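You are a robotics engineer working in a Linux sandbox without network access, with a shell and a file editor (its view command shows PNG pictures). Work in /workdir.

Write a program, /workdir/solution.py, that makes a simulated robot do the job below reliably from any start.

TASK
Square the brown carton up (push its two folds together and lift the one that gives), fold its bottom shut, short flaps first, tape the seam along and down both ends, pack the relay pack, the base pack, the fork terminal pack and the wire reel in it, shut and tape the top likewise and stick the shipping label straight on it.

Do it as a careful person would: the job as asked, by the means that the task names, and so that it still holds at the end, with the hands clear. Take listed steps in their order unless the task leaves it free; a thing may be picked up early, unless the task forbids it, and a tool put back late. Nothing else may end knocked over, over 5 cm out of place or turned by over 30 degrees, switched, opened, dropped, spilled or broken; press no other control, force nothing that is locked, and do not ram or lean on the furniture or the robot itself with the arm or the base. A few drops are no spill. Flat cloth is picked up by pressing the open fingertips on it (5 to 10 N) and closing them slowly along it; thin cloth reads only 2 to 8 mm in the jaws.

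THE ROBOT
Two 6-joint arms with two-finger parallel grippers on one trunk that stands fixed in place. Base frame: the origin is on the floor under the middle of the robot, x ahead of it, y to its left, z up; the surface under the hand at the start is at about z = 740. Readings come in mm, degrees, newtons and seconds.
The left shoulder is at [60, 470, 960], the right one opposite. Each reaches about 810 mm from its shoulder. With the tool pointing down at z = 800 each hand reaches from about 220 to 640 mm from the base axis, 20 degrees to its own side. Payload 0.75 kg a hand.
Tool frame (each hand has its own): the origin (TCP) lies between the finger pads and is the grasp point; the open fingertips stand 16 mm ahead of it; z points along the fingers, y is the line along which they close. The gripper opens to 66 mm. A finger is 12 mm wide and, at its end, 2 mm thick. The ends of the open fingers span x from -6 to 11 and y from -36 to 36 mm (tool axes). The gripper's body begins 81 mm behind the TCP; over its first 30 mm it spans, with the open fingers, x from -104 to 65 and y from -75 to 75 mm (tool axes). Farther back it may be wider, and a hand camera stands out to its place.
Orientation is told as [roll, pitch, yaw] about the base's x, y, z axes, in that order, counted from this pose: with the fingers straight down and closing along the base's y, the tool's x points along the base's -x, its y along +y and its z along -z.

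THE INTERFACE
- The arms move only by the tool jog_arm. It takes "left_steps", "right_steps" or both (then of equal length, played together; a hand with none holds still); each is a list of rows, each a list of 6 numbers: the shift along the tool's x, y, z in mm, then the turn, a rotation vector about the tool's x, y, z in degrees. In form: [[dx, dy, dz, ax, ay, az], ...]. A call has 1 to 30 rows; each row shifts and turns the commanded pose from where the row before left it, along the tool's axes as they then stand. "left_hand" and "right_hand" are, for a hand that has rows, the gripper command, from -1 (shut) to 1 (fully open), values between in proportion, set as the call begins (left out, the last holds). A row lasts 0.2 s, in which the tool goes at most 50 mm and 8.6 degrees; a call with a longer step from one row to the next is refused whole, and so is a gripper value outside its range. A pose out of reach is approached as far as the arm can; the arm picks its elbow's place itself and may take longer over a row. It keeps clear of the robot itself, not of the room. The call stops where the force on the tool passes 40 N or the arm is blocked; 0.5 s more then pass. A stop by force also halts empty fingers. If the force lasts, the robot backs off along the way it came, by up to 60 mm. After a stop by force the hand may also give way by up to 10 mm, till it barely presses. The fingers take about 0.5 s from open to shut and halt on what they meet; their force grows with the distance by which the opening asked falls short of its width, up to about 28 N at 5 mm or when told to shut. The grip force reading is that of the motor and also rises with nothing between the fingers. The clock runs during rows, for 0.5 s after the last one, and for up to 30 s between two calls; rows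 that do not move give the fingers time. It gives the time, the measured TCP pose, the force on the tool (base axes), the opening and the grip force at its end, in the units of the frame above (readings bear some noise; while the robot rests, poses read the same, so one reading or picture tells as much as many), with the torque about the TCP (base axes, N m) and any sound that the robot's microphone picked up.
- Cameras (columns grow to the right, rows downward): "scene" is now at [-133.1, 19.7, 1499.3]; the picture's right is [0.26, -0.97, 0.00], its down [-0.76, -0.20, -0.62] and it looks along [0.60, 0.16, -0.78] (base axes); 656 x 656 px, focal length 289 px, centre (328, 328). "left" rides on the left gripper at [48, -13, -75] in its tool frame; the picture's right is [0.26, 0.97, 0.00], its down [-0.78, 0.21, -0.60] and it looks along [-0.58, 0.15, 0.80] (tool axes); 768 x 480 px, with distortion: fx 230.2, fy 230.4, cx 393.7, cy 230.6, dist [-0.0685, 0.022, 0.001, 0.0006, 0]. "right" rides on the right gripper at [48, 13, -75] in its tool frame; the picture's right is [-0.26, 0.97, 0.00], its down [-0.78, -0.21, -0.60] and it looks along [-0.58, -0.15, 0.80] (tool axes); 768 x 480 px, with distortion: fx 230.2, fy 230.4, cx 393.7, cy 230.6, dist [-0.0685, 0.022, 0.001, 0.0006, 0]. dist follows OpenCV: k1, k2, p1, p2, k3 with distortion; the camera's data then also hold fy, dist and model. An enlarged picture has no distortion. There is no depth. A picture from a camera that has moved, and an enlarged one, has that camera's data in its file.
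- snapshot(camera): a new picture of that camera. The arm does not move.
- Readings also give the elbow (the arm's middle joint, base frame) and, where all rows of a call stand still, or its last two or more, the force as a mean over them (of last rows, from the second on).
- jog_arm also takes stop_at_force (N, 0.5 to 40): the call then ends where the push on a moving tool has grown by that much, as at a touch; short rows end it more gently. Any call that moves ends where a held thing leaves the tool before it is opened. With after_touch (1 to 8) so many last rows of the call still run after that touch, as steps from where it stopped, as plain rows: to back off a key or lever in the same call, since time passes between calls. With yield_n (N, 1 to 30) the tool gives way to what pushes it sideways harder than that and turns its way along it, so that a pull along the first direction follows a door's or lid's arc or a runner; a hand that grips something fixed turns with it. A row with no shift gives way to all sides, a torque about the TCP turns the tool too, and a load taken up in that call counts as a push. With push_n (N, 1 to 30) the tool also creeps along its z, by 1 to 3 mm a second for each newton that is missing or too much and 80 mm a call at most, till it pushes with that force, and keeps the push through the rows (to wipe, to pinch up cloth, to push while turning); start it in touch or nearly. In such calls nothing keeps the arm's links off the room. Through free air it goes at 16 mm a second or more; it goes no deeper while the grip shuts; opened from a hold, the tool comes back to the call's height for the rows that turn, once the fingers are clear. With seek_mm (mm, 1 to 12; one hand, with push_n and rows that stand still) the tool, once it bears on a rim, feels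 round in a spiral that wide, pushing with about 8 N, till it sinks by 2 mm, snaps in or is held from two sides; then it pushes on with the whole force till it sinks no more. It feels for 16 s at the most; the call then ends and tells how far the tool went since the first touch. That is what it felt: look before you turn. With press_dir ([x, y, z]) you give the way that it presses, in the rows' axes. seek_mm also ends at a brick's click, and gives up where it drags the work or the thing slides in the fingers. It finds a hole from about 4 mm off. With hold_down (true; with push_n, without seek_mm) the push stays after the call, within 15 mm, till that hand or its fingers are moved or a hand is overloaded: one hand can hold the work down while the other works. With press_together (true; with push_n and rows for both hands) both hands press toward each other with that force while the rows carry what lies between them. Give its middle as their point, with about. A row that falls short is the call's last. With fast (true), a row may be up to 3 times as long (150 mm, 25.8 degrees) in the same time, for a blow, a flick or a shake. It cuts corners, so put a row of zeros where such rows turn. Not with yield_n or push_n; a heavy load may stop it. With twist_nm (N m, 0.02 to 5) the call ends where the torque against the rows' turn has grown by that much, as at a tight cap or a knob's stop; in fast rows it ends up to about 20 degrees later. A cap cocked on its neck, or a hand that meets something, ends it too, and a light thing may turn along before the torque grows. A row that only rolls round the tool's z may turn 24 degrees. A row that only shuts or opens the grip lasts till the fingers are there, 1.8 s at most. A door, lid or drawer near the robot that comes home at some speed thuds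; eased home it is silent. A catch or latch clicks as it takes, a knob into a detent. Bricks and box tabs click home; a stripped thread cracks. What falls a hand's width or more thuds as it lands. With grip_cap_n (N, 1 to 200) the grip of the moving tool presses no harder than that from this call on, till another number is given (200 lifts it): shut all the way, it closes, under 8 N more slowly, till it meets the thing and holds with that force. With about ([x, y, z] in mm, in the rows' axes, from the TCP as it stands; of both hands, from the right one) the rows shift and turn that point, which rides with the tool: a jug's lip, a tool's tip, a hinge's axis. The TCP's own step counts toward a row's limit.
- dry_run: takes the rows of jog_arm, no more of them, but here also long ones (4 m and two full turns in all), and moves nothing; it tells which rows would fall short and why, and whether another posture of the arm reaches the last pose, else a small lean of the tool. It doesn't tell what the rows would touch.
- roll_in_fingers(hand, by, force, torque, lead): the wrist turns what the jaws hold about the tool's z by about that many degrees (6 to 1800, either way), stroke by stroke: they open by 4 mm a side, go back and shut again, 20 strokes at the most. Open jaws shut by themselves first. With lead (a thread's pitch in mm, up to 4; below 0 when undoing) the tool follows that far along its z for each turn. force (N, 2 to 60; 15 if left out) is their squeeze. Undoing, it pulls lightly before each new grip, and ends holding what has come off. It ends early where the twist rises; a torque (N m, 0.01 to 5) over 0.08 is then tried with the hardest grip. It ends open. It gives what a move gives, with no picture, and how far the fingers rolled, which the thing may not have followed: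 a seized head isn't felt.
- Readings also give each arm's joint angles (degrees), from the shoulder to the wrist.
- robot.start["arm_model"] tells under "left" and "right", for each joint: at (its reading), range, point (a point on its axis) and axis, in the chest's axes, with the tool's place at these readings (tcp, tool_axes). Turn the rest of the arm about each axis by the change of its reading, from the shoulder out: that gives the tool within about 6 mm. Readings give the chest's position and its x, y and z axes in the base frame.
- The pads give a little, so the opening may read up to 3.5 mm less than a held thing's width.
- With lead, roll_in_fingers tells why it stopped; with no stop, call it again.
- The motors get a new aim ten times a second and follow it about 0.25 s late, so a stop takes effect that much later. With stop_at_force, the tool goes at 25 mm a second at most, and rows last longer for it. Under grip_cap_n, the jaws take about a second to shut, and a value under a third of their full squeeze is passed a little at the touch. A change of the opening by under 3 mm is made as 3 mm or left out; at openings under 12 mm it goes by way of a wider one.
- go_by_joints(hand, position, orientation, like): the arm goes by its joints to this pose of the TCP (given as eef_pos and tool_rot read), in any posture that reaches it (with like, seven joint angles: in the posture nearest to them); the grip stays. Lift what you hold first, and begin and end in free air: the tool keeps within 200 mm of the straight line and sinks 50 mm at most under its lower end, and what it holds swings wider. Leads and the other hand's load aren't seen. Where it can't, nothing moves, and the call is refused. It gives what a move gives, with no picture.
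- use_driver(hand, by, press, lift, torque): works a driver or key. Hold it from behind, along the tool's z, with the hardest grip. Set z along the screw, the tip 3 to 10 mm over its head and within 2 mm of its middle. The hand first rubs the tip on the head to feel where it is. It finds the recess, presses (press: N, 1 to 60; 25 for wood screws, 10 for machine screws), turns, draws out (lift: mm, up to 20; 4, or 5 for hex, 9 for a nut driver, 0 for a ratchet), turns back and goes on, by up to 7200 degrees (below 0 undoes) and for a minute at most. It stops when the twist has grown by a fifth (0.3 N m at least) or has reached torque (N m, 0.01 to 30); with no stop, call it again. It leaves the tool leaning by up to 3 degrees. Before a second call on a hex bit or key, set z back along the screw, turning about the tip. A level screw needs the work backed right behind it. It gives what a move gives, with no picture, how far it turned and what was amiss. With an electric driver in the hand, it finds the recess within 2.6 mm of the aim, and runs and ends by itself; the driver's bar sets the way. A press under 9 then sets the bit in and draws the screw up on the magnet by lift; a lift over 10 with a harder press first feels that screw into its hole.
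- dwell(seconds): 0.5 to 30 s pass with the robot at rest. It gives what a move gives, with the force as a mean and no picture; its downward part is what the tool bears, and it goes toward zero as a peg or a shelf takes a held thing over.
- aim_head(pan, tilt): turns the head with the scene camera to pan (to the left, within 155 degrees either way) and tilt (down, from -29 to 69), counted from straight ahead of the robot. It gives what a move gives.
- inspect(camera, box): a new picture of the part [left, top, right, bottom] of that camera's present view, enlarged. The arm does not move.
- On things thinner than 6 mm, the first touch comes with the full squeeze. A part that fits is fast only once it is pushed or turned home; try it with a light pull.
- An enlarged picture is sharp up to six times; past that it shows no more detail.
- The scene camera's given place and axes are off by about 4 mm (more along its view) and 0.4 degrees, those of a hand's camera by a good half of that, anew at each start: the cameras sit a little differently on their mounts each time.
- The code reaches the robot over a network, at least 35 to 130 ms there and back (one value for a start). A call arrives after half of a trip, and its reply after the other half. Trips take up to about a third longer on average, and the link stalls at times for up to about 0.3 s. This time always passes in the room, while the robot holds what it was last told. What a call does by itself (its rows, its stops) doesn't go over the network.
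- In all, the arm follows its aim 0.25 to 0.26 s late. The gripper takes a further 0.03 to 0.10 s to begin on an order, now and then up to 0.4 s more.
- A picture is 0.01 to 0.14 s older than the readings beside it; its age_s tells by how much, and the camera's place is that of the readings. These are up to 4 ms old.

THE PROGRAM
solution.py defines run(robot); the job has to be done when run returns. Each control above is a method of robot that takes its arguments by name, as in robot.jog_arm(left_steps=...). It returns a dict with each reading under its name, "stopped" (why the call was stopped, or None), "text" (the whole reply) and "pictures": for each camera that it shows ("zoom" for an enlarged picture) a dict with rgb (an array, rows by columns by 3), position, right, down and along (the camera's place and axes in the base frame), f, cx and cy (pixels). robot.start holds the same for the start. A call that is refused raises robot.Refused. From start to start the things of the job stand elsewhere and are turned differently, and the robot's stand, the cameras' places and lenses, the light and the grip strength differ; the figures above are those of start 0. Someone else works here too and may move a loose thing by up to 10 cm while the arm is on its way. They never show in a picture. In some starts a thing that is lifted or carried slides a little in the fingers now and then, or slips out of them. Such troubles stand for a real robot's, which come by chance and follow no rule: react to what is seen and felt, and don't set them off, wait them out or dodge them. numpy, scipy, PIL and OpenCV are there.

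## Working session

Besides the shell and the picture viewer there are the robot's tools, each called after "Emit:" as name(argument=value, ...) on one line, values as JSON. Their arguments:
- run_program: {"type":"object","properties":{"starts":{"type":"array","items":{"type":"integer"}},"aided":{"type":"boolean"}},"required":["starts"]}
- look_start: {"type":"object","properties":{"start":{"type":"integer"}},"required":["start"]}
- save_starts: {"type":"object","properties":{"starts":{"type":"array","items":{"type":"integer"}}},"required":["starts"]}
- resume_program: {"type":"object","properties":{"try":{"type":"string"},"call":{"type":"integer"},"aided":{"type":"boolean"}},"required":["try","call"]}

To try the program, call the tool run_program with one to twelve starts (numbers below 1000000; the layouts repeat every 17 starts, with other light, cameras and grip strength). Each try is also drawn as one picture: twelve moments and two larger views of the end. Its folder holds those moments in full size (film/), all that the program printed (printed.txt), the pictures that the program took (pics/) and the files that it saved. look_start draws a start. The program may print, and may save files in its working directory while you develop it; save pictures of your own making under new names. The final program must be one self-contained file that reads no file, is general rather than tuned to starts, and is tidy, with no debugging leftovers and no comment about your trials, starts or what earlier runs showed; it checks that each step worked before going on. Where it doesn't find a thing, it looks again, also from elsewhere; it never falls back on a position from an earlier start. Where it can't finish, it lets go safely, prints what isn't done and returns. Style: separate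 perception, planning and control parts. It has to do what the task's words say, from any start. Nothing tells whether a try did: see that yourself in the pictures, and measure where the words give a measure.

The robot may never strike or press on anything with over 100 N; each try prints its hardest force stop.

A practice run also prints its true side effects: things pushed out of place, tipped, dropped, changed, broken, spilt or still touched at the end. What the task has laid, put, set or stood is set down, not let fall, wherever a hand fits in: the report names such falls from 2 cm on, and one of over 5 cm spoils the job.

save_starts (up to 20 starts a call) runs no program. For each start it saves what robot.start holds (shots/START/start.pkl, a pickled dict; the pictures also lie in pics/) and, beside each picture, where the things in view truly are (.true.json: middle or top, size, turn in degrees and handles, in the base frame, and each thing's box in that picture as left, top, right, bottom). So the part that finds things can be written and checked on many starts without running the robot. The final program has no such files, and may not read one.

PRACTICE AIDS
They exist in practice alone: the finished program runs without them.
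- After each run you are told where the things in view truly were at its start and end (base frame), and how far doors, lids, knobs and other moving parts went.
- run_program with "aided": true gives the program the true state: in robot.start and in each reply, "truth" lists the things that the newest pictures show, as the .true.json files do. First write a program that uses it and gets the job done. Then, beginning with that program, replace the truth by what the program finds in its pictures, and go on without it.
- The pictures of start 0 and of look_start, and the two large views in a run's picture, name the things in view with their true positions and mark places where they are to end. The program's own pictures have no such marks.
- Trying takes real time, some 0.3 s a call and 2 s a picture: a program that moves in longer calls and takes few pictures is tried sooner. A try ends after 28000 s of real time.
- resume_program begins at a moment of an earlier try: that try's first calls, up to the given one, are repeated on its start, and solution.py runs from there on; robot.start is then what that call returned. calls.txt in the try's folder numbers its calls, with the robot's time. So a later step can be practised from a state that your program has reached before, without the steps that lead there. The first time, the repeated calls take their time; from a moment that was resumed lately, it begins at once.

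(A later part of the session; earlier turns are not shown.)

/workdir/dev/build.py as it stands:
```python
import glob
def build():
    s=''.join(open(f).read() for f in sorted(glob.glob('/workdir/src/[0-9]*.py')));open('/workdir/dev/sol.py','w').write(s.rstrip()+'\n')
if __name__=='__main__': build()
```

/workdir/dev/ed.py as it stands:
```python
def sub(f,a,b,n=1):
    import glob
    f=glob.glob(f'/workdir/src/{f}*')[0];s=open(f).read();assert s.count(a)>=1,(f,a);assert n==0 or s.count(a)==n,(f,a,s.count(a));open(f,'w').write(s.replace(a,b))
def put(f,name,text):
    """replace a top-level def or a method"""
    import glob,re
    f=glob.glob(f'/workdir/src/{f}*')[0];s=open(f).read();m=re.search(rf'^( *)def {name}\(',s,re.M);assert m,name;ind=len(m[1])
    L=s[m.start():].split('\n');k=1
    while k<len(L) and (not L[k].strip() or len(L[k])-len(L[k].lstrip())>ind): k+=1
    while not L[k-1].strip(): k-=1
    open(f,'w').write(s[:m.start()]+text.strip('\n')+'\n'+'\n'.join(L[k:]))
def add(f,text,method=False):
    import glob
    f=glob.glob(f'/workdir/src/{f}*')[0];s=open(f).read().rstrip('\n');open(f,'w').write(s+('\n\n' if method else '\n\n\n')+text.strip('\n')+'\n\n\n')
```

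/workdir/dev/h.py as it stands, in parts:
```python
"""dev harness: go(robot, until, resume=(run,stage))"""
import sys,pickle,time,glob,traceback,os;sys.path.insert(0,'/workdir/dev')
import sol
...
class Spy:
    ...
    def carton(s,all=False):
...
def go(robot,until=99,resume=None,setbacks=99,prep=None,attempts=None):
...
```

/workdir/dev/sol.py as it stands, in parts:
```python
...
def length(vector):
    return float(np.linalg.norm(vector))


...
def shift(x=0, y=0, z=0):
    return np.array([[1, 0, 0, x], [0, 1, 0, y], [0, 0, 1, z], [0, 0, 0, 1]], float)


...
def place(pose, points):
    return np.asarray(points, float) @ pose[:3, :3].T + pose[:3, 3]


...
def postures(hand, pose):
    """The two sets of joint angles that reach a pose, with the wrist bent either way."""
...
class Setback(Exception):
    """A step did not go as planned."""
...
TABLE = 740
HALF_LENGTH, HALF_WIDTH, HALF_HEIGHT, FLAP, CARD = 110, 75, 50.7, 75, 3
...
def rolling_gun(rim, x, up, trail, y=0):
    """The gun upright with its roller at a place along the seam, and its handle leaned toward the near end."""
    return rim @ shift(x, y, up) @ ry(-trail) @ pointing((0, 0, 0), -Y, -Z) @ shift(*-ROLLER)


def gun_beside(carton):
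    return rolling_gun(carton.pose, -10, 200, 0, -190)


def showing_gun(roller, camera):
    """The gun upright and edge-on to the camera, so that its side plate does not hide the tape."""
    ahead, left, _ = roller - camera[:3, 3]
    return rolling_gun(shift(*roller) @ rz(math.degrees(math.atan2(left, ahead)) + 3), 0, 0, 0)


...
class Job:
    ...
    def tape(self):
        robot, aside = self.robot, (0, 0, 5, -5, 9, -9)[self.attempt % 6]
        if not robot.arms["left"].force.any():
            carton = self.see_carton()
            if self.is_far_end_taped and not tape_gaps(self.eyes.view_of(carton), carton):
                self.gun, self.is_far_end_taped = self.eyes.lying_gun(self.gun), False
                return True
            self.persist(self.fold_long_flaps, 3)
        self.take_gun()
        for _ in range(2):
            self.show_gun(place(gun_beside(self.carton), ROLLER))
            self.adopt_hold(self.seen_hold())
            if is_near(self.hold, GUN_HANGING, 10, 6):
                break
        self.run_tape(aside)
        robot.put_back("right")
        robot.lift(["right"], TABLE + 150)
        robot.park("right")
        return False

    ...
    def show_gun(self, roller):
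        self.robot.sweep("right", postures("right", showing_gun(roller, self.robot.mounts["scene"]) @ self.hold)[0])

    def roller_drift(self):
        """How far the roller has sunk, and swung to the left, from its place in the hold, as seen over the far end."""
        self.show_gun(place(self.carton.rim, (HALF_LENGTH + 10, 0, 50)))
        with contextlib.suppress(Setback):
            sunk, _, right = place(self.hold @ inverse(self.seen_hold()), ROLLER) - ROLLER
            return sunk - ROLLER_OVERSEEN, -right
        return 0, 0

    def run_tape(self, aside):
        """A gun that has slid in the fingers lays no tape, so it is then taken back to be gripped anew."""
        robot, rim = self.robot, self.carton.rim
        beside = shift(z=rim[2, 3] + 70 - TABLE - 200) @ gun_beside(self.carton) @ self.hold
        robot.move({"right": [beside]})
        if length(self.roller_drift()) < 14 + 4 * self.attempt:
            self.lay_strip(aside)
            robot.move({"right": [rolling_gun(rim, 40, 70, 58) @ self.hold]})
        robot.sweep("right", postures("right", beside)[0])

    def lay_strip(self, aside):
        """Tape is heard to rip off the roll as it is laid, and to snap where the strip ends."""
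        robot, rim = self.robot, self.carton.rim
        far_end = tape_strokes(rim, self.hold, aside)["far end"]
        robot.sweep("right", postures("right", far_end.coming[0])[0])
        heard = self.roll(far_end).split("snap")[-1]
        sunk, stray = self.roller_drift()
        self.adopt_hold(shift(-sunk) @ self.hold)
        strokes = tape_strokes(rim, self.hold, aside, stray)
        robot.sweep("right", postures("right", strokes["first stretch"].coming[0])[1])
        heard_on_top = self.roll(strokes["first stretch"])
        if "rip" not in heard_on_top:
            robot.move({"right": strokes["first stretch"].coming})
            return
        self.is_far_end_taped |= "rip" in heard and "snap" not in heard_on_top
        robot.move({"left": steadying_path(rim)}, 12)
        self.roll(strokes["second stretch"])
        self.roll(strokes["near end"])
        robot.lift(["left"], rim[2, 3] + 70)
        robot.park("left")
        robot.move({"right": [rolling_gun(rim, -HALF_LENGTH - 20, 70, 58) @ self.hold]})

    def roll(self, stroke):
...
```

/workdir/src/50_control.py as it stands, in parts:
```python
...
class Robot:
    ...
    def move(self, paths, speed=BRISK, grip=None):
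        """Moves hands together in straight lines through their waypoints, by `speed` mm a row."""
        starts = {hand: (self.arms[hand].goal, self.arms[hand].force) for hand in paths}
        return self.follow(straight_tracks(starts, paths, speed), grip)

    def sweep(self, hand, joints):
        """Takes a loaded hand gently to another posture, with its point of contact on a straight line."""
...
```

```bash
cd /workdir; cat > /tmp/e2.py <<'E'
import sys;sys.path.insert(0,'/workdir/dev')
from ed import *
put('60','run_tape','''
    def run_tape(self, aside):
        """A gun that has slid in the fingers lays no tape, so it is then taken back to be gripped anew."""
        robot, rim = self.robot, self.carton.rim
        beside = shift(z=rim[2, 3] + 70 - TABLE - 200) @ gun_beside(self.carton) @ self.hold
        robot.move({"right": [beside]})
        is_laid = length(self.roller_drift()) < 14 + 4 * self.attempt and self.lay_strip(aside)
        robot.sweep("right", postures("right", beside)[0])
        if not is_laid:
            raise Setback("no tape was laid on the seam")
''')
sub('60','''            robot.move({"right": strokes["first stretch"].coming})
            return
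''','''            robot.move({"right": strokes["first stretch"].coming})
            self.show_gun(over_far_end(rim))
            return False
''')
sub('60','''        robot.move({"right": [rolling_gun(rim, -HALF_LENGTH - 20, 70, 58) @ self.hold]})
''','''        robot.move({"right": [rolling_gun(rim, x, 70, 58) @ self.hold for x in (-HALF_LENGTH - 20, 40)]})
        return True
''')
sub('60','self.show_gun(place(self.carton.rim, (HALF_LENGTH + 10, 0, 50)))','self.show_gun(over_far_end(self.carton.rim))')
sub('46','def showing_gun(','''def over_far_end(rim):
    return place(rim, (HALF_LENGTH + 10, 0, 50))


def showing_gun(''')
E
python3 /tmp/e2.py; python3 dev/build.py; python3 dev/lint.py; (cd dev; timeout 500 python3 fake.py 1 8 14 16)
cat > solution.py <<'E'
import sys;sys.path.insert(0,'/workdir/dev')
import h
def run(robot): h.go(robot,setbacks=8)
E
```

```text
2420 lines
1 18.roll:2319r clr=8
8 18.roll:2319r clr=8
14 18.roll:2319r clr=8
16 18.roll:2319r clr=8
```

Emit:
run_program(starts=[205,220,228,229,230,231,232,233,234,235,236,237], aided=true)

```text
start 205: the program ran to its end; ended at 1556 s after 659 calls; force stops 0; side effects: none; picture: runs/119_start205/film.png
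truly, at the start (base frame, mm): brown carton middle [414.0, -168.0, 742.0], turned -78.0 degrees; relay pack middle [311.0, 44.0, 759.0], turned -142.0 degrees; brown carton inside top [371.0, -177.0, 818.0], turned -78.0 degrees; base pack middle [291.0, 203.0, 757.0], turned -17.0 degrees; fork terminal pack middle [425.0, 63.0, 755.0], turned -165.0 degrees; wire reel middle [409.0, 227.0, 758.0], turned 12.0 degrees; shipping label middle [531.0, 107.0, 815.0], turned -103.0 degrees; brown carton left bottom flap middle [324.0, -151.0, 748.0], turned to 0.0 degrees (shut 90.0, open 0.0); brown carton left wall middle [407.0, -134.0, 748.0], turned to 2.0 degrees (shut 90.0, open 0.0); brown carton front bottom flap middle [327.0, -186.0, 742.0], turned to 0.0 degrees (shut 90.0, open 0.0); brown carton left top flap middle [490.0, -117.0, 748.0], turned to 0.0 degrees (shut 90.0, open 0.0); brown carton back bottom flap middle [358.0, -333.0, 751.0], turned to 0.0 degrees (shut 90.0, open 0.0); brown carton back wall middle [445.0, -315.0, 751.0], turned to 178.0 degrees (shut 90.0, open 0.0); brown carton front top flap middle [501.0, -150.0, 742.0], turned to 0.0 degrees (shut 90.0, open 0.0); label feeder middle [557.0, 101.0, 777.0], turned -103.0 degrees; brown carton back top flap middle [532.0, -297.0, 751.0], turned to 0.0 degrees (shut 90.0, open 0.0)
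truly, at the end (base frame, mm): brown carton middle [303.0, -135.0, 792.0], turned 160.0 degrees; base pack middle [373.0, -80.0, 764.0], turned 160.0 degrees; fork terminal pack middle [345.0, -37.0, 797.0], turned 160.0 degrees; wire reel middle [320.0, -96.0, 800.0], turned -99.0 degrees; shipping label middle [339.0, -36.0, 845.0], turned -110.0 degrees; red tape gun middle [473.0, -504.0, 769.0], turned 12.0 degrees
truly, parts that move: brown carton left bottom flap turns from 90 (shut) to 0 (open) degrees: 0 at the start, 0 to 148.1 on the way, 89.7 at the end; brown carton left wall turns from 90 (shut) to 0 (open) degrees: 2 at the start, 2 to 135 on the way, 89.8 at the end; brown carton front bottom flap turns from 90 (shut) to 0 (open) degrees: 0 at the start, -1.1 to 90.4 on the way, 90 at the end; brown carton left top flap turns from 90 (shut) to 0 (open) degrees: 0 at the start, -1.4 to 138.7 on the way, 90 at the end; brown carton back bottom flap turns from 90 (shut) to 0 (open) degrees: 0 at the start, -0.7 to 90.4 on the way, 90 at the end; brown carton back wall turns from 90 (shut) to 0 (open) degrees: 178 at the start, 45 to 178 on the way, 90.2 at the end; brown carton front top flap turns from 90 (shut) to 0 (open) degrees: 0 at the start, -71.1 to 90.4 on the way, 90.3 at the end; brown carton back top flap turns from 90 (shut) to 0 (open) degrees: 0 at the start, -73.1 to 90.4 on the way, 90.3 at the end
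DONE
0:0, 1:82,95,106,117,132,144, 2:150,161,171, 3:172,208, 4:209,220, 5:221,242, 6:243,256, 7:257, 8:274,334,402, 9:405, 10:418,438, 11:439,456, 12:458,473, 13:475,494, 14:496,517, 15:519,535, 16:536,550, 17:551, 18:567,625, 19:628, 20:648, end 659 1664s

start 220: the program ran to its end; ended at 1539 s after 659 calls; force stops 0; side effects: none; picture: runs/119_start220/film.png
truly, at the start (base frame, mm): brown carton middle [352.0, -179.0, 742.0], turned -93.0 degrees; relay pack middle [304.0, 82.0, 759.0], turned -95.0 degrees; brown carton inside top [308.0, -177.0, 818.0], turned -93.0 degrees; base pack middle [403.0, 233.0, 757.0], turned 103.0 degrees; fork terminal pack middle [414.0, 15.0, 755.0], turned 156.0 degrees; wire reel middle [525.0, 138.0, 758.0], turned -33.0 degrees; shipping label middle [514.0, 19.0, 815.0], turned -89.0 degrees; brown carton back top flap middle [434.0, -333.0, 751.0], turned to 0.0 degrees (shut 90.0, open 0.0); brown carton back wall middle [345.0, -329.0, 751.0], turned to 178.0 degrees (shut 90.0, open 0.0); brown carton front top flap middle [441.0, -184.0, 742.0], turned to 0.0 degrees (shut 90.0, open 0.0); brown carton left top flap middle [439.0, -148.0, 748.0], turned to 0.0 degrees (shut 90.0, open 0.0); brown carton left wall middle [354.0, -144.0, 748.0], turned to 2.0 degrees (shut 90.0, open 0.0); brown carton back bottom flap middle [256.0, -324.0, 751.0], turned to 0.0 degrees (shut 90.0, open 0.0); brown carton front bottom flap middle [264.0, -175.0, 742.0], turned to 0.0 degrees (shut 90.0, open 0.0); brown carton left bottom flap middle [269.0, -140.0, 748.0], turned to 0.0 degrees (shut 90.0, open 0.0); label feeder middle [540.0, 19.0, 777.0], turned -89.0 degrees
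truly, at the end (base frame, mm): brown carton middle [307.0, -143.0, 792.0], turned 160.0 degrees; base pack middle [367.0, -95.0, 765.0], turned -20.0 degrees; wire reel middle [334.0, -106.0, 805.0], turned 161.0 degrees; shipping label middle [346.0, -44.0, 845.0], turned -109.0 degrees; red tape gun middle [417.0, -541.0, 769.0], turned 17.0 degrees
truly, parts that move: brown carton back top flap turns from 90 (shut) to 0 (open) degrees: 0 at the start, -72.5 to 90.4 on the way, 90.3 at the end; brown carton back wall turns from 90 (shut) to 0 (open) degrees: 178 at the start, 45 to 178 on the way, 90.9 at the end; brown carton front top flap turns from 90 (shut) to 0 (open) degrees: 0 at the start, -73 to 90.4 on the way, 90.3 at the end; brown carton left top flap turns from 90 (shut) to 0 (open) degrees: 0 at the start, 0 to 138.9 on the way, 90 at the end; brown carton left wall turns from 90 (shut) to 0 (open) degrees: 2 at the start, 2 to 135 on the way, 89.1 at the end; brown carton back bottom flap turns from 90 (shut) to 0 (open) degrees: 0 at the start, -0.9 to 90.3 on the way, 90 at the end; brown carton front bottom flap turns from 90 (shut) to 0 (open) degrees: 0 at the start, -0.1 to 90.4 on the way, 90 at the end; brown carton left bottom flap turns from 90 (shut) to 0 (open) degrees: 0 at the start, 0 to 146.4 on the way, 89.7 at the end
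setback 301 no tape was laid on the seam tape:2222 run_tape:2281
DONE
0:0, 1:82,93,108,121,132,144, 2:150,161, 3:162,199, 4:200,214, 5:215,235, 6:236,250, 7:251, 8:266,317,393, 9:396, 10:412,432, 11:433,450, 12:452,468, 13:470,486, 14:488,504, 15:514,530, 16:531,544, 17:545, 18:561,623, 19:626, 20:648, end 659 1691s

start 228: the program ran to its end; ended at 1314 s after 572 calls; force stops 0; side effects: none; picture: runs/119_start228/film.png
truly, at the start (base frame, mm): brown carton middle [325.0, -124.0, 742.0], turned -88.0 degrees; relay pack middle [383.0, 140.0, 759.0], turned 131.0 degrees; brown carton inside top [280.0, -126.0, 818.0], turned -88.0 degrees; base pack middle [336.0, 267.0, 757.0], turned 167.0 degrees; fork terminal pack middle [437.0, 27.0, 755.0], turned 140.0 degrees; wire reel middle [543.0, 228.0, 758.0], turned 165.0 degrees; shipping label middle [563.0, 89.0, 815.0], turned -82.0 degrees; brown carton front top flap middle [414.0, -121.0, 742.0], turned to 0.0 degrees (shut 90.0, open 0.0); brown carton left top flap middle [408.0, -86.0, 748.0], turned to 0.0 degrees (shut 90.0, open 0.0); brown carton left wall middle [324.0, -89.0, 748.0], turned to 2.0 degrees (shut 90.0, open 0.0); brown carton back top flap middle [419.0, -271.0, 751.0], turned to 0.0 degrees (shut 90.0, open 0.0); brown carton back wall middle [331.0, -274.0, 751.0], turned to 178.0 degrees (shut 90.0, open 0.0); brown carton front bottom flap middle [236.0, -128.0, 742.0], turned to 0.0 degrees (shut 90.0, open 0.0); brown carton left bottom flap middle [239.0, -92.0, 748.0], turned to 0.0 degrees (shut 90.0, open 0.0); brown carton back bottom flap middle [242.0, -277.0, 751.0], turned to 0.0 degrees (shut 90.0, open 0.0); label feeder middle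 [588.0, 92.0, 777.0], turned -82.0 degrees
truly, at the end (base frame, mm): brown carton middle [307.0, -131.0, 792.0], turned 160.0 degrees; relay pack middle [307.0, -53.0, 765.0], turned -18.0 degrees; base pack middle [371.0, -78.0, 765.0], turned -21.0 degrees; fork terminal pack middle [347.0, -32.0, 797.0], turned -20.0 degrees; wire reel middle [319.0, -95.0, 800.0], turned 60.0 degrees; shipping label middle [344.0, -31.0, 845.0], turned -111.0 degrees; red tape gun middle [440.0, -511.0, 769.0], turned -8.0 degrees
truly, parts that move: brown carton front top flap turns from 90 (shut) to 0 (open) degrees: 0 at the start, -73.7 to 90.4 on the way, 90.3 at the end; brown carton left top flap turns from 90 (shut) to 0 (open) degrees: 0 at the start, -0.4 to 138.7 on the way, 90 at the end; brown carton left wall turns from 90 (shut) to 0 (open) degrees: 2 at the start, 2 to 135 on the way, 89.4 at the end; brown carton back top flap turns from 90 (shut) to 0 (open) degrees: 0 at the start, -73.8 to 90.4 on the way, 90.3 at the end; brown carton back wall turns from 90 (shut) to 0 (open) degrees: 178 at the start, 45 to 178 on the way, 90.6 at the end; brown carton front bottom flap turns from 90 (shut) to 0 (open) degrees: 0 at the start, -1.4 to 90.4 on the way, 90 at the end; brown carton left bottom flap turns from 90 (shut) to 0 (open) degrees: 0 at the start, 0 to 146.9 on the way, 89.7 at the end; brown carton back bottom flap turns from 90 (shut) to 0 (open) degrees: 0 at the start, -1.4 to 90.4 on the way, 90 at the end
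DONE
0:0, 1:82,94,107,119,133, 2:139,149, 3:150,182, 4:183,195, 5:196,216, 6:217,232, 7:233, 8:252,310, 9:313, 10:326,346, 11:347,364, 12:366,382, 13:384,403, 14:411,430, 15:432,448, 16:449,463, 17:464, 18:481,540, 19:543, 20:561, end 572 1466s

start 229: the program ran to its end; ended at 1917 s after 856 calls; force stops 2, the hardest at 40 N; side effects: spares carton back top is still touched; spares gun is still touched; picture: runs/119_start229/film.png
truly, at the start (base frame, mm): brown carton middle [481.0, -288.0, 742.0], turned -61.0 degrees; relay pack middle [367.0, -64.0, 759.0], turned -46.0 degrees; brown carton inside top [442.0, -309.0, 818.0], turned -61.0 degrees; base pack middle [334.0, 59.0, 757.0], turned 152.0 degrees; fork terminal pack middle [491.0, -82.0, 755.0], turned -110.0 degrees; wire reel middle [426.0, 81.0, 758.0], turned -173.0 degrees; shipping label middle [606.0, -61.0, 815.0], turned -92.0 degrees; brown carton left bottom flap middle [390.0, -298.0, 748.0], turned to 0.0 degrees (shut 90.0, open 0.0); brown carton front bottom flap middle [403.0, -331.0, 742.0], turned to 0.0 degrees (shut 90.0, open 0.0); brown carton left wall middle [464.0, -257.0, 748.0], turned to 2.0 degrees (shut 90.0, open 0.0); brown carton back bottom flap middle [475.0, -462.0, 751.0], turned to 0.0 degrees (shut 90.0, open 0.0); brown carton left top flap middle [539.0, -216.0, 748.0], turned to 0.0 degrees (shut 90.0, open 0.0); brown carton front top flap middle [559.0, -245.0, 742.0], turned to 0.0 degrees (shut 90.0, open 0.0); brown carton back wall middle [553.0, -419.0, 751.0], turned to 178.0 degrees (shut 90.0, open 0.0); brown carton back top flap middle [631.0, -376.0, 751.0], turned to -0.0 degrees (shut 90.0, open 0.0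); label feeder middle [632.0, -61.0, 777.0], turned -92.0 degrees
truly, at the end (base frame, mm): brown carton middle [371.0, 2.0, 792.0], turned 133.0 degrees; brown carton inside top [427.0, 55.0, 748.0], turned 133.0 degrees; base pack middle [449.0, 25.0, 764.0], turned -48.0 degrees; fork terminal pack middle [451.0, 77.0, 796.0], turned -46.0 degrees; wire reel middle [398.0, 34.0, 800.0], turned 55.0 degrees; shipping label middle [606.0, -61.0, 815.0], turned -92.0 degrees; brown carton right top flap middle [377.0, 108.0, 839.0], turned to 90.0 degrees (shut 90.0, open 0.0); brown carton back top flap middle [457.0, 80.0, 843.0], turned to 90.3 degrees (shut 90.0, open 0.0); red tape gun middle [334.0, -72.0, 1086.0], turned 141.0 degrees; brown carton right wall middle [351.0, 136.0, 792.0], turned to 90.7 degrees (shut 90.0, open 0.0); brown carton front top flap middle [369.0, 0.0, 881.0], turned to -4.3 degrees (shut 90.0, open 0.0); brown carton back wall middle [485.0, 106.0, 792.0], turned to 89.3 degrees (shut 90.0, open 0.0); brown carton left top flap middle [478.0, 1.0, 839.0], turned to 90.0 degrees (shut 90.0, open 0.0); brown carton left bottom flap middle [478.0, 1.0, 745.0], turned to 89.7 degrees (shut 90.0, open 0.0); label feeder middle [632.0, -61.0, 777.0], turned -92.0 degrees
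truly, parts that move: brown carton left bottom flap turns from 90 (shut) to 0 (open) degrees: 0 at the start, 0 to 144.5 on the way, 89.7 at the end; brown carton front bottom flap turns from 90 (shut) to 0 (open) degrees: 0 at the start, -1.4 to 90.4 on the way, 90 at the end; brown carton left wall turns from 90 (shut) to 0 (open) degrees: 2 at the start, 2 to 135 on the way, 90.7 at the end; brown carton back bottom flap turns from 90 (shut) to 0 (open) degrees: 0 at the start, -1.4 to 90.3 on the way, 90 at the end; brown carton left top flap turns from 90 (shut) to 0 (open) degrees: 0 at the start, 0 to 138.8 on the way, 90 at the end; brown carton front top flap turns from 90 (shut) to 0 (open) degrees: 0 at the start, -71.3 to 25.8 on the way, -4.3 at the end; brown carton back wall turns from 90 (shut) to 0 (open) degrees: 178 at the start, 45 to 178 on the way, 89.3 at the end; brown carton back top flap turns from 90 (shut) to 0 (open) degrees: -0 at the start, -72.1 to 90.8 on the way, 90.3 at the end
setback 400 something slipped from the fingers pack:2359 move:1716 follow:1685
setback 500 a hand was stopped on its way fold_long_flaps:2189 move:1716 follow:1685
setback 513 a hand was stopped on its way fold_long_flaps:2189 move:1716 follow:1685
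setback 582 no tape was laid on the seam tape:2222 run_tape:2281
setback 654 no tape was laid on the seam tape:2222 run_tape:2281
setback 716 a hand was stopped on its way tape:2222 run_tape:2278 lay_strip:2293
setback 769 no tape was laid on the seam tape:2222 run_tape:2281
setback 811 a joint of the right arm would reach its end tape:2222 run_tape:2277 move:1716
setback 856 a joint of the right arm would reach its end tape:2222 run_tape:2277 move:1716
GAVE UP taping the top 
0:0, 1:80,91,103,114,127,140, 2:146,154,161,171, 3:172,207, 4:208,220, 5:221,242, 6:243,256, 7:257, 8:273,335, 9:338, 10:352,372, 11:373,389, 12:391,404,421, 13:423,441, 14:443,461, 15:463,479, 16:480,494, 17:495,508,521, 18:537,598,670,737,785,827, end 856 2146s

start 230: the program ran to its end; ended at 1440 s after 599 calls; force stops 0; side effects: none; picture: runs/119_start230/film.png
truly, at the start (base frame, mm): brown carton middle [319.0, -131.0, 742.0], turned -85.0 degrees; relay pack middle [319.0, 125.0, 759.0], turned 112.0 degrees; brown carton inside top [275.0, -135.0, 818.0], turned -85.0 degrees; base pack middle [349.0, 268.0, 757.0], turned -25.0 degrees; fork terminal pack middle [437.0, 69.0, 755.0], turned -109.0 degrees; wire reel middle [583.0, -3.0, 758.0], turned -156.0 degrees; shipping label middle [556.0, 141.0, 815.0], turned -88.0 degrees; brown carton back top flap middle [422.0, -271.0, 751.0], turned to 0.0 degrees (shut 90.0, open 0.0); brown carton back wall middle [333.0, -280.0, 751.0], turned to 178.0 degrees (shut 90.0, open 0.0); brown carton front top flap middle [407.0, -122.0, 742.0], turned to 0.0 degrees (shut 90.0, open 0.0); brown carton back bottom flap middle [245.0, -288.0, 751.0], turned to 0.0 degrees (shut 90.0, open 0.0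); brown carton left top flap middle [400.0, -88.0, 748.0], turned to 0.0 degrees (shut 90.0, open 0.0); brown carton left wall middle [316.0, -96.0, 748.0], turned to 2.0 degrees (shut 90.0, open 0.0); brown carton front bottom flap middle [231.0, -139.0, 742.0], turned to 0.0 degrees (shut 90.0, open 0.0); brown carton left bottom flap middle [231.0, -104.0, 748.0], turned to 0.0 degrees (shut 90.0, open 0.0); label feeder middle [582.0, 142.0, 777.0], turned -88.0 degrees
truly, at the end (base frame, mm): brown carton middle [374.0, -127.0, 792.0], turned 155.0 degrees; brown carton inside top [406.0, -57.0, 748.0], turned 155.0 degrees; base pack middle [438.0, -82.0, 765.0], turned 155.0 degrees; fork terminal pack middle [416.0, -36.0, 796.0], turned 155.0 degrees; wire reel middle [387.0, -91.0, 800.0], turned 51.0 degrees; shipping label middle [421.0, -31.0, 845.0], turned -113.0 degrees; red tape gun middle [433.0, -567.0, 769.0], turned 26.0 degrees
truly, parts that move: brown carton back top flap turns from 90 (shut) to 0 (open) degrees: 0 at the start, -72.6 to 90.3 on the way, 90.3 at the end; brown carton back wall turns from 90 (shut) to 0 (open) degrees: 178 at the start, 45 to 178 on the way, 89.7 at the end; brown carton front top flap turns from 90 (shut) to 0 (open) degrees: 0 at the start, -73 to 90.4 on the way, 90.3 at the end; brown carton back bottom flap turns from 90 (shut) to 0 (open) degrees: 0 at the start, -1.9 to 90.4 on the way, 90 at the end; brown carton left top flap turns from 90 (shut) to 0 (open) degrees: 0 at the start, 0 to 138.8 on the way, 90 at the end; brown carton left wall turns from 90 (shut) to 0 (open) degrees: 2 at the start, 2 to 135 on the way, 90.3 at the end; brown carton front bottom flap turns from 90 (shut) to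 0 (open) degrees: 0 at the start, -1.5 to 90.4 on the way, 90 at the end; brown carton left bottom flap turns from 90 (shut) to 0 (open) degrees: 0 at the start, 0 to 136.8 on the way, 89.7 at the end
setback 110 the fork terminal pack is not between the fingers make_room:2028 take_item:2014 take:1785
DONE
0:0, 1:82,93,104,114,128,141,155, 2:161,171, 3:172,207, 4:208,221, 5:222,243, 6:244,257, 7:258, 8:274,335, 9:338, 10:351,371, 11:372,393, 12:395,416, 13:418,437, 14:439,456, 15:458,474, 16:475,489, 17:490, 18:506,566, 19:569, 20:588, end 599 1525s

start 231: the program ran to its end; ended at 1308 s after 548 calls; force stops 0; side effects: none; picture: runs/119_start231/film.png
truly, at the start (base frame, mm): brown carton middle [475.0, -16.0, 742.0], turned -96.0 degrees; relay pack middle [403.0, 147.0, 759.0], turned -83.0 degrees; brown carton inside top [430.0, -11.0, 818.0], turned -96.0 degrees; base pack middle [348.0, 294.0, 757.0], turned -166.0 degrees; fork terminal pack middle [436.0, 254.0, 755.0], turned -13.0 degrees; wire reel middle [490.0, 353.0, 758.0], turned 61.0 degrees; shipping label middle [575.0, 216.0, 815.0], turned -96.0 degrees; brown carton front bottom flap middle [386.0, -6.0, 742.0], turned to 0.0 degrees (shut 90.0, open 0.0); brown carton back bottom flap middle [371.0, -156.0, 751.0], turned to 0.0 degrees (shut 90.0, open 0.0); brown carton left bottom flap middle [394.0, 28.0, 748.0], turned to 0.0 degrees (shut 90.0, open 0.0); brown carton back wall middle [459.0, -165.0, 751.0], turned to 178.0 degrees (shut 90.0, open 0.0); brown carton left wall middle [479.0, 19.0, 748.0], turned to 2.0 degrees (shut 90.0, open 0.0); label feeder middle [601.0, 214.0, 777.0], turned -96.0 degrees; brown carton left top flap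 middle [563.0, 10.0, 748.0], turned to 0.0 degrees (shut 90.0, open 0.0); brown carton front top flap middle [563.0, -25.0, 742.0], turned to 0.0 degrees (shut 90.0, open 0.0); brown carton back top flap middle [547.0, -174.0, 751.0], turned to 0.0 degrees (shut 90.0, open 0.0)
truly, at the end (base frame, mm): brown carton middle [350.0, -130.0, 792.0], turned 160.0 degrees; relay pack middle [346.0, -59.0, 765.0], turned 162.0 degrees; base pack middle [410.0, -80.0, 765.0], turned 159.0 degrees; fork terminal pack middle [384.0, -31.0, 796.0], turned 162.0 degrees; wire reel middle [357.0, -95.0, 800.0], turned -45.0 degrees; shipping label middle [390.0, -32.0, 845.0], turned -110.0 degrees; red tape gun middle [468.0, -422.0, 769.0], turned 3.0 degrees
truly, parts that move: brown carton front bottom flap turns from 90 (shut) to 0 (open) degrees: 0 at the start, -1.2 to 90.4 on the way, 90 at the end; brown carton back bottom flap turns from 90 (shut) to 0 (open) degrees: 0 at the start, -1.4 to 90.4 on the way, 90 at the end; brown carton left bottom flap turns from 90 (shut) to 0 (open) degrees: 0 at the start, 0 to 146.6 on the way, 89.7 at the end; brown carton back wall turns from 90 (shut) to 0 (open) degrees: 178 at the start, 45 to 178 on the way, 90.8 at the end; brown carton left wall turns from 90 (shut) to 0 (open) degrees: 2 at the start, 2 to 135 on the way, 89.2 at the end; brown carton left top flap turns from 90 (shut) to 0 (open) degrees: 0 at the start, -0.4 to 138.9 on the way, 90 at the end; brown carton front top flap turns from 90 (shut) to 0 (open) degrees: 0 at the start, -73.1 to 90.5 on the way, 90.3 at the end; brown carton back top flap turns from 90 (shut) to 0 (open) degrees: 0 at the start, -73.2 to 89.7 on the way, 89.5 at the end
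DONE
0:0, 1:82,94,105,120, 2:126,136, 3:137,175, 4:176,188, 5:189,209, 6:210,223, 7:224, 8:241,301, 9:304, 10:317,337, 11:338,355, 12:357,372, 13:374,389, 14:391,410, 15:412,428, 16:429,442, 17:443, 18:459,518, 19:521, 20:537, end 548 1421s

start 232: the program ran to its end; ended at 1340 s after 575 calls; force stops 0; side effects: none; picture: runs/119_start232/film.png
truly, at the start (base frame, mm): brown carton middle [383.0, -163.0, 742.0], turned -88.0 degrees; relay pack middle [385.0, 180.0, 759.0], turned -170.0 degrees; brown carton inside top [338.0, -165.0, 818.0], turned -88.0 degrees; base pack middle [305.0, 193.0, 757.0], turned -1.0 degrees; fork terminal pack middle [342.0, 51.0, 755.0], turned -112.0 degrees; wire reel middle [492.0, 17.0, 758.0], turned 99.0 degrees; shipping label middle [509.0, 136.0, 815.0], turned -75.0 degrees; brown carton left bottom flap middle [297.0, -131.0, 748.0], turned to 0.0 degrees (shut 90.0, open 0.0); brown carton front bottom flap middle [294.0, -166.0, 742.0], turned to 0.0 degrees (shut 90.0, open 0.0); brown carton left wall middle [382.0, -128.0, 748.0], turned to 2.0 degrees (shut 90.0, open 0.0); brown carton back bottom flap middle [298.0, -316.0, 751.0], turned to 0.0 degrees (shut 90.0, open 0.0); brown carton left top flap middle [467.0, -126.0, 748.0], turned to 0.0 degrees (shut 90.0, open 0.0); brown carton back wall middle [387.0, -313.0, 751.0], turned to 178.0 degrees (shut 90.0, open 0.0); brown carton front top flap middle [472.0, -161.0, 742.0], turned to 0.0 degrees (shut 90.0, open 0.0); brown carton back top flap middle [476.0, -311.0, 751.0], turned to 0.0 degrees (shut 90.0, open 0.0); label feeder middle [534.0, 143.0, 777.0], turned -75.0 degrees
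truly, at the end (base frame, mm): brown carton middle [305.0, -134.0, 792.0], turned 160.0 degrees; relay pack middle [302.0, -57.0, 765.0], turned 161.0 degrees; base pack middle [371.0, -80.0, 764.0], turned 160.0 degrees; wire reel middle [321.0, -96.0, 800.0], turned 79.0 degrees; shipping label middle [343.0, -31.0, 845.0], turned -108.0 degrees; red tape gun middle [518.0, -608.0, 769.0], turned 12.0 degrees
truly, parts that move: brown carton left bottom flap turns from 90 (shut) to 0 (open) degrees: 0 at the start, 0 to 146 on the way, 89.7 at the end; brown carton front bottom flap turns from 90 (shut) to 0 (open) degrees: 0 at the start, -1.5 to 90.4 on the way, 90 at the end; brown carton left wall turns from 90 (shut) to 0 (open) degrees: 2 at the start, 2 to 135 on the way, 89.7 at the end; brown carton back bottom flap turns from 90 (shut) to 0 (open) degrees: 0 at the start, -1.4 to 90.4 on the way, 90 at the end; brown carton left top flap turns from 90 (shut) to 0 (open) degrees: 0 at the start, -0.8 to 138.8 on the way, 90 at the end; brown carton back wall turns from 90 (shut) to 0 (open) degrees: 178 at the start, 45 to 178 on the way, 90.3 at the end; brown carton front top flap turns from 90 (shut) to 0 (open) degrees: 0 at the start, -72.6 to 90.4 on the way, 90.3 at the end; brown carton back top flap turns from 90 (shut) to 0 (open) degrees: 0 at the start, -73.3 to 90.4 on the way, 90.3 at the end
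DONE
0:0, 1:82,93,105,120,131, 2:137,147, 3:148,182, 4:183,195, 5:196,217, 6:218,231, 7:232, 8:249,310, 9:313, 10:325,345, 11:346,362, 12:364,383, 13:385,400, 14:408,427, 15:429,445, 16:446,459, 17:460, 18:477,539, 19:542, 20:564, end 575 1476s

start 233: the program ran to its end; ended at 1417 s after 600 calls; force stops 0; side effects: none; picture: runs/119_start233/film.png
truly, at the start (base frame, mm): brown carton middle [362.0, -249.0, 742.0], turned -81.0 degrees; relay pack middle [332.0, -56.0, 759.0], turned -85.0 degrees; brown carton inside top [318.0, -256.0, 818.0], turned -81.0 degrees; base pack middle [356.0, 39.0, 757.0], turned -93.0 degrees; fork terminal pack middle [455.0, -35.0, 755.0], turned -87.0 degrees; wire reel middle [327.0, 144.0, 758.0], turned 130.0 degrees; shipping label middle [527.0, 74.0, 815.0], turned -89.0 degrees; brown carton back bottom flap middle [296.0, -411.0, 751.0], turned to 0.0 degrees (shut 90.0, open 0.0); brown carton back wall middle [384.0, -397.0, 751.0], turned to 178.0 degrees (shut 90.0, open 0.0); brown carton front bottom flap middle [274.0, -263.0, 742.0], turned to 0.0 degrees (shut 90.0, open 0.0); brown carton left bottom flap middle [273.0, -227.0, 748.0], turned to 0.0 degrees (shut 90.0, open 0.0); brown carton left wall middle [357.0, -215.0, 748.0], turned to 2.0 degrees (shut 90.0, open 0.0); brown carton back top flap middle [472.0, -384.0, 751.0], turned to 0.0 degrees (shut 90.0, open 0.0); brown carton front top flap middle [450.0, -236.0, 742.0], turned to 0.0 degrees (shut 90.0, open 0.0); brown carton left top flap middle [440.0, -202.0, 748.0], turned to 0.0 degrees (shut 90.0, open 0.0); label feeder middle [553.0, 74.0, 777.0], turned -89.0 degrees
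truly, at the end (base frame, mm): brown carton middle [309.0, -127.0, 792.0], turned 159.0 degrees; relay pack middle [309.0, -45.0, 765.0], turned -20.0 degrees; base pack middle [370.0, -81.0, 765.0], turned 160.0 degrees; fork terminal pack middle [344.0, -32.0, 796.0], turned 160.0 degrees; wire reel middle [317.0, -93.0, 800.0], turned 22.0 degrees; shipping label middle [347.0, -28.0, 845.0], turned -109.0 degrees; red tape gun middle [445.0, -629.0, 769.0], turned -9.0 degrees
truly, parts that move: brown carton back bottom flap turns from 90 (shut) to 0 (open) degrees: 0 at the start, -0.1 to 90.4 on the way, 90 at the end; brown carton back wall turns from 90 (shut) to 0 (open) degrees: 178 at the start, 45 to 178 on the way, 90.7 at the end; brown carton front bottom flap turns from 90 (shut) to 0 (open) degrees: 0 at the start, -3.4 to 90.4 on the way, 90 at the end; brown carton left bottom flap turns from 90 (shut) to 0 (open) degrees: 0 at the start, 0 to 148.2 on the way, 89.7 at the end; brown carton left wall turns from 90 (shut) to 0 (open) degrees: 2 at the start, 2 to 135 on the way, 89.3 at the end; brown carton back top flap turns from 90 (shut) to 0 (open) degrees: 0 at the start, -73.6 to 90.4 on the way, 90.3 at the end; brown carton front top flap turns from 90 (shut) to 0 (open) degrees: 0 at the start, -73.1 to 90.4 on the way, 90.3 at the end; brown carton left top flap turns from 90 (shut) to 0 (open) degrees: 0 at the start, 0 to 138.7 on the way, 90 at the end
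DONE
0:0, 1:80,93,105,118,133,147, 2:153,160,171, 3:172,208, 4:209,221, 5:222,242, 6:243,258, 7:259, 8:274,337, 9:340, 10:353,373, 11:374,394, 12:396,415, 13:417,434, 14:436,454, 15:456,472, 16:473,487, 17:488, 18:504,564, 19:567, 20:589, end 600 1547s

start 234: the program ran to its end; ended at 1378 s after 595 calls; force stops 0; side effects: none; picture: runs/119_start234/film.png
truly, at the start (base frame, mm): relay pack middle [451.0, 211.0, 759.0], turned 49.0 degrees; brown carton inside top [405.0, -175.0, 818.0], turned -90.0 degrees; base pack middle [374.0, 5.0, 757.0], turned 25.0 degrees; fork terminal pack middle [553.0, 175.0, 755.0], turned 1.0 degrees; wire reel middle [481.0, 38.0, 758.0], turned 31.0 degrees; shipping label middle [580.0, 60.0, 815.0], turned -90.0 degrees; brown carton front bottom flap middle [361.0, -175.0, 742.0], turned to 0.0 degrees (shut 90.0, open 0.0); brown carton left bottom flap middle [365.0, -140.0, 748.0], turned to 0.0 degrees (shut 90.0, open 0.0); brown carton left wall middle [450.0, -140.0, 748.0], turned to 2.0 degrees (shut 90.0, open 0.0); brown carton back bottom flap middle [361.0, -325.0, 751.0], turned to 0.0 degrees (shut 90.0, open 0.0); brown carton back wall middle [450.0, -325.0, 751.0], turned to 178.0 degrees (shut 90.0, open 0.0); brown carton left top flap middle [535.0, -140.0, 748.0], turned to 0.0 degrees (shut 90.0, open 0.0); brown carton front top flap middle [539.0, -175.0, 742.0], turned to 0.0 degrees (shut 90.0, open 0.0); brown carton back top flap middle [539.0, -325.0, 751.0], turned to 0.0 degrees (shut 90.0, open 0.0); label feeder middle [606.0, 60.0, 777.0], turned -90.0 degrees; red tape gun middle [479.0, -566.0, 769.0], turned 10.0 degrees
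truly, at the end (base frame, mm): brown carton middle [352.0, -131.0, 792.0], turned 161.0 degrees; relay pack middle [351.0, -51.0, 765.0], turned -16.0 degrees; base pack middle [417.0, -78.0, 765.0], turned -18.0 degrees; fork terminal pack middle [388.0, -32.0, 797.0], turned -19.0 degrees; wire reel middle [363.0, -92.0, 800.0], turned -79.0 degrees; shipping label middle [388.0, -33.0, 845.0], turned -107.0 degrees; red tape gun middle [474.0, -569.0, 769.0], turned 10.0 degrees
truly, parts that move: brown carton front bottom flap turns from 90 (shut) to 0 (open) degrees: 0 at the start, -1.4 to 90.7 on the way, 90 at the end; brown carton left bottom flap turns from 90 (shut) to 0 (open) degrees: 0 at the start, 0 to 146.6 on the way, 89.7 at the end; brown carton left wall turns from 90 (shut) to 0 (open) degrees: 2 at the start, 2 to 135 on the way, 89.6 at the end; brown carton back bottom flap turns from 90 (shut) to 0 (open) degrees: 0 at the start, -1.3 to 90.6 on the way, 90 at the end; brown carton back wall turns from 90 (shut) to 0 (open) degrees: 178 at the start, 45 to 178 on the way, 90.4 at the end; brown carton left top flap turns from 90 (shut) to 0 (open) degrees: 0 at the start, 0 to 138.7 on the way, 90 at the end; brown carton front top flap turns from 90 (shut) to 0 (open) degrees: 0 at the start, -73.2 to 90.4 on the way, 90.3 at the end; brown carton back top flap turns from 90 (shut) to 0 (open) degrees: 0 at the start, -73.6 to 90.3 on the way, 90.3 at the end
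setback 103 the fork terminal pack was moved make_room:2028 take_item:2012
DONE
0:0, 1:82,94,107,121,135,147, 2:153,160,170, 3:171,205, 4:206,220, 5:221,241, 6:242,256, 7:257, 8:273,330, 9:333, 10:346,367, 11:368,385, 12:387,404, 13:406,422, 14:424,445, 15:447,463, 16:464,478, 17:479, 18:495,557, 19:560, 20:583, end 594 1481s

start 235: the program ran to its end; ended at 1399 s after 597 calls; force stops 0; side effects: none; picture: runs/119_start235/film.png
truly, at the start (base frame, mm): relay pack middle [309.0, -97.0, 759.0], turned 89.0 degrees; brown carton inside top [322.0, -311.0, 818.0], turned -64.0 degrees; base pack middle [318.0, 149.0, 757.0], turned 12.0 degrees; fork terminal pack middle [416.0, -7.0, 755.0], turned 121.0 degrees; wire reel middle [526.0, 81.0, 758.0], turned -66.0 degrees; shipping label middle [573.0, -49.0, 815.0], turned -95.0 degrees; brown carton back bottom flap middle [348.0, -465.0, 751.0], turned to 0.0 degrees (shut 90.0, open 0.0); brown carton back wall middle [428.0, -426.0, 751.0], turned to 178.0 degrees (shut 90.0, open 0.0); brown carton front bottom flap middle [282.0, -330.0, 742.0], turned to 0.0 degrees (shut 90.0, open 0.0); brown carton left bottom flap middle [271.0, -297.0, 748.0], turned to 0.0 degrees (shut 90.0, open 0.0); brown carton left wall middle [347.0, -260.0, 748.0], turned to 2.0 degrees (shut 90.0, open 0.0); brown carton back top flap middle [508.0, -387.0, 751.0], turned to 0.0 degrees (shut 90.0, open 0.0); brown carton front top flap middle [442.0, -252.0, 742.0], turned to 0.0 degrees (shut 90.0, open 0.0); brown carton left top flap middle [423.0, -223.0, 748.0], turned to 0.0 degrees (shut 90.0, open 0.0); red tape gun middle [460.0, -703.0, 769.0], turned 31.0 degrees; carton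 leaflet middle [749.0, -446.0, 873.0], turned -93.0 degrees
truly, at the end (base frame, mm): brown carton middle [301.0, -146.0, 792.0], turned 157.0 degrees; base pack middle [368.0, -102.0, 764.0], turned -23.0 degrees; fork terminal pack middle [344.0, -53.0, 797.0], turned -23.0 degrees; wire reel middle [317.0, -109.0, 800.0], turned -174.0 degrees; shipping label middle [338.0, -50.0, 845.0], turned -113.0 degrees; red tape gun middle [460.0, -709.0, 769.0], turned 31.0 degrees
truly, parts that move: brown carton back bottom flap turns from 90 (shut) to 0 (open) degrees: 0 at the start, -0.9 to 90.5 on the way, 90 at the end; brown carton back wall turns from 90 (shut) to 0 (open) degrees: 178 at the start, 45 to 178 on the way, 90.5 at the end; brown carton front bottom flap turns from 90 (shut) to 0 (open) degrees: 0 at the start, -0.1 to 90.6 on the way, 90 at the end; brown carton left bottom flap turns from 90 (shut) to 0 (open) degrees: 0 at the start, 0 to 147.1 on the way, 89.7 at the end; brown carton left wall turns from 90 (shut) to 0 (open) degrees: 2 at the start, 2 to 135 on the way, 89.5 at the end; brown carton back top flap turns from 90 (shut) to 0 (open) degrees: 0 at the start, -73.1 to 90.4 on the way, 90.3 at the end; brown carton front top flap turns from 90 (shut) to 0 (open) degrees: 0 at the start, -72.5 to 90.4 on the way, 90.3 at the end; brown carton left top flap turns from 90 (shut) to 0 (open) degrees: 0 at the start, -0.6 to 138.8 on the way, 90 at the end
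setback 116 something slipped from the fingers make_room:2029 move:1716 follow:1685
DONE
0:0, 1:81,93,105,120,133,144, 2:150,157,168, 3:169,205, 4:206,221, 5:222,243, 6:244,258, 7:259, 8:275,337, 9:340, 10:352,372, 11:373,391, 12:393,409, 13:411,429, 14:431,448, 15:450,466, 16:467,480, 17:481, 18:497,558, 19:561, 20:585, end 596 1515s

start 236: the program ran to its end; ended at 1385 s after 599 calls; force stops 0; side effects: none; picture: runs/119_start236/film.png
truly, at the start (base frame, mm): brown carton middle [400.0, -175.0, 742.0], turned -90.0 degrees; relay pack middle [312.0, 54.0, 759.0], turned 12.0 degrees; brown carton inside top [355.0, -175.0, 818.0], turned -90.0 degrees; base pack middle [346.0, 180.0, 757.0], turned -156.0 degrees; fork terminal pack middle [425.0, 30.0, 755.0], turned -93.0 degrees; wire reel middle [434.0, 217.0, 758.0], turned -106.0 degrees; shipping label middle [530.0, 60.0, 815.0], turned -90.0 degrees; brown carton left wall middle [400.0, -140.0, 748.0], turned to 2.0 degrees (shut 90.0, open 0.0); brown carton left bottom flap middle [315.0, -140.0, 748.0], turned to 0.0 degrees (shut 90.0, open 0.0); brown carton front bottom flap middle [311.0, -175.0, 742.0], turned to 0.0 degrees (shut 90.0, open 0.0); brown carton left top flap middle [485.0, -140.0, 748.0], turned to 0.0 degrees (shut 90.0, open 0.0); brown carton back wall middle [400.0, -325.0, 751.0], turned to 178.0 degrees (shut 90.0, open 0.0); brown carton front top flap middle [489.0, -175.0, 742.0], turned to 0.0 degrees (shut 90.0, open 0.0); brown carton back bottom flap middle [311.0, -325.0, 751.0], turned to 0.0 degrees (shut 90.0, open 0.0); brown carton back top flap middle [489.0, -325.0, 751.0], turned to 0.0 degrees (shut 90.0, open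 0.0); label feeder middle [556.0, 60.0, 777.0], turned -90.0 degrees
truly, at the end (base frame, mm): brown carton middle [314.0, -132.0, 792.0], turned 161.0 degrees; base pack middle [377.0, -79.0, 765.0], turned 161.0 degrees; fork terminal pack middle [348.0, -33.0, 796.0], turned 162.0 degrees; wire reel middle [323.0, -97.0, 800.0], turned 148.0 degrees; shipping label middle [350.0, -34.0, 845.0], turned -109.0 degrees; red tape gun middle [429.0, -566.0, 769.0], turned 10.0 degrees
truly, parts that move: brown carton left wall turns from 90 (shut) to 0 (open) degrees: 2 at the start, 2 to 135 on the way, 89.5 at the end; brown carton left bottom flap turns from 90 (shut) to 0 (open) degrees: 0 at the start, 0 to 143.7 on the way, 89.7 at the end; brown carton front bottom flap turns from 90 (shut) to 0 (open) degrees: 0 at the start, -0.2 to 90.4 on the way, 90 at the end; brown carton left top flap turns from 90 (shut) to 0 (open) degrees: 0 at the start, -1.5 to 138.8 on the way, 90 at the end; brown carton back wall turns from 90 (shut) to 0 (open) degrees: 178 at the start, 45 to 178 on the way, 90.5 at the end; brown carton front top flap turns from 90 (shut) to 0 (open) degrees: 0 at the start, -71.5 to 90.4 on the way, 90.3 at the end; brown carton back bottom flap turns from 90 (shut) to 0 (open) degrees: 0 at the start, -1.9 to 90.3 on the way, 90 at the end; brown carton back top flap turns from 90 (shut) to 0 (open) degrees: 0 at the start, -73.2 to 90.4 on the way, 90.3 at the end
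setback 102 the base pack was moved make_room:2028 take_item:2012
setback 387 something slipped from the fingers pack:2359 move:1716 follow:1685
setback 400 something slipped from the fingers pack:2359 move:1716 follow:1685
DONE
0:0, 1:82,94,106,119,131,144, 2:150,161, 3:162,200, 4:201,212, 5:213,233, 6:234,248, 7:249, 8:265,323, 9:326, 10:339,359, 11:360,377, 12:379,391,404,419, 13:421,439, 14:441,458, 15:460,476, 16:477,491, 17:492, 18:507,564, 19:567, 20:588, end 599 1506s

start 237: the program ran to its end; ended at 1314 s after 567 calls; force stops 0; side effects: none; picture: runs/119_start237/film.png
truly, at the start (base frame, mm): relay pack middle [304.0, 82.0, 759.0], turned -95.0 degrees; brown carton inside top [308.0, -177.0, 818.0], turned -93.0 degrees; base pack middle [403.0, 233.0, 757.0], turned 103.0 degrees; fork terminal pack middle [414.0, 15.0, 755.0], turned 156.0 degrees; wire reel middle [525.0, 138.0, 758.0], turned -33.0 degrees; shipping label middle [514.0, 19.0, 815.0], turned -89.0 degrees; brown carton left wall middle [354.0, -144.0, 748.0], turned to 2.0 degrees (shut 90.0, open 0.0); brown carton back wall middle [345.0, -329.0, 751.0], turned to 178.0 degrees (shut 90.0, open 0.0); brown carton front bottom flap middle [264.0, -175.0, 742.0], turned to 0.0 degrees (shut 90.0, open 0.0); brown carton left bottom flap middle [269.0, -140.0, 748.0], turned to 0.0 degrees (shut 90.0, open 0.0); brown carton front top flap middle [441.0, -184.0, 742.0], turned to 0.0 degrees (shut 90.0, open 0.0); brown carton left top flap middle [439.0, -149.0, 748.0], turned to 0.0 degrees (shut 90.0, open 0.0); brown carton back bottom flap middle [256.0, -325.0, 751.0], turned to 0.0 degrees (shut 90.0, open 0.0); brown carton back top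 flap middle [433.0, -334.0, 751.0], turned to 0.0 degrees (shut 90.0, open 0.0); label feeder middle [540.0, 19.0, 777.0], turned -89.0 degrees; red tape gun middle [421.0, -537.0, 769.0], turned 18.0 degrees
truly, at the end (base frame, mm): brown carton middle [308.0, -153.0, 792.0], turned 160.0 degrees; base pack middle [373.0, -105.0, 764.0], turned -18.0 degrees; wire reel middle [325.0, -133.0, 803.0], turned 166.0 degrees; shipping label middle [345.0, -56.0, 845.0], turned -110.0 degrees; red tape gun middle [416.0, -540.0, 769.0], turned 17.0 degrees
truly, parts that move: brown carton left wall turns from 90 (shut) to 0 (open) degrees: 2 at the start, 2 to 135 on the way, 89.3 at the end; brown carton back wall turns from 90 (shut) to 0 (open) degrees: 178 at the start, 45 to 178 on the way, 90.7 at the end; brown carton front bottom flap turns from 90 (shut) to 0 (open) degrees: 0 at the start, -0.1 to 90.5 on the way, 90 at the end; brown carton left bottom flap turns from 90 (shut) to 0 (open) degrees: 0 at the start, 0 to 150.2 on the way, 89.7 at the end; brown carton front top flap turns from 90 (shut) to 0 (open) degrees: 0 at the start, -73.2 to 90.4 on the way, 90.3 at the end; brown carton left top flap turns from 90 (shut) to 0 (open) degrees: 0 at the start, -0.5 to 138.9 on the way, 90.3 at the end; brown carton back bottom flap turns from 90 (shut) to 0 (open) degrees: 0 at the start, 0 to 90.4 on the way, 90 at the end; brown carton back top flap turns from 90 (shut) to 0 (open) degrees: 0 at the start, -74.1 to 90.4 on the way, 90.3 at the end
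DONE
0:0, 1:82,93,106,118,129,140, 2:146,157, 3:158,191, 4:192,203, 5:204,224, 6:225,239, 7:240, 8:255,312, 9:315, 10:327,347, 11:348,366, 12:368,383, 13:385,401, 14:403,420, 15:430,446, 16:447,460, 17:461, 18:477,534, 19:537, 20:556, end 567 1473s
```

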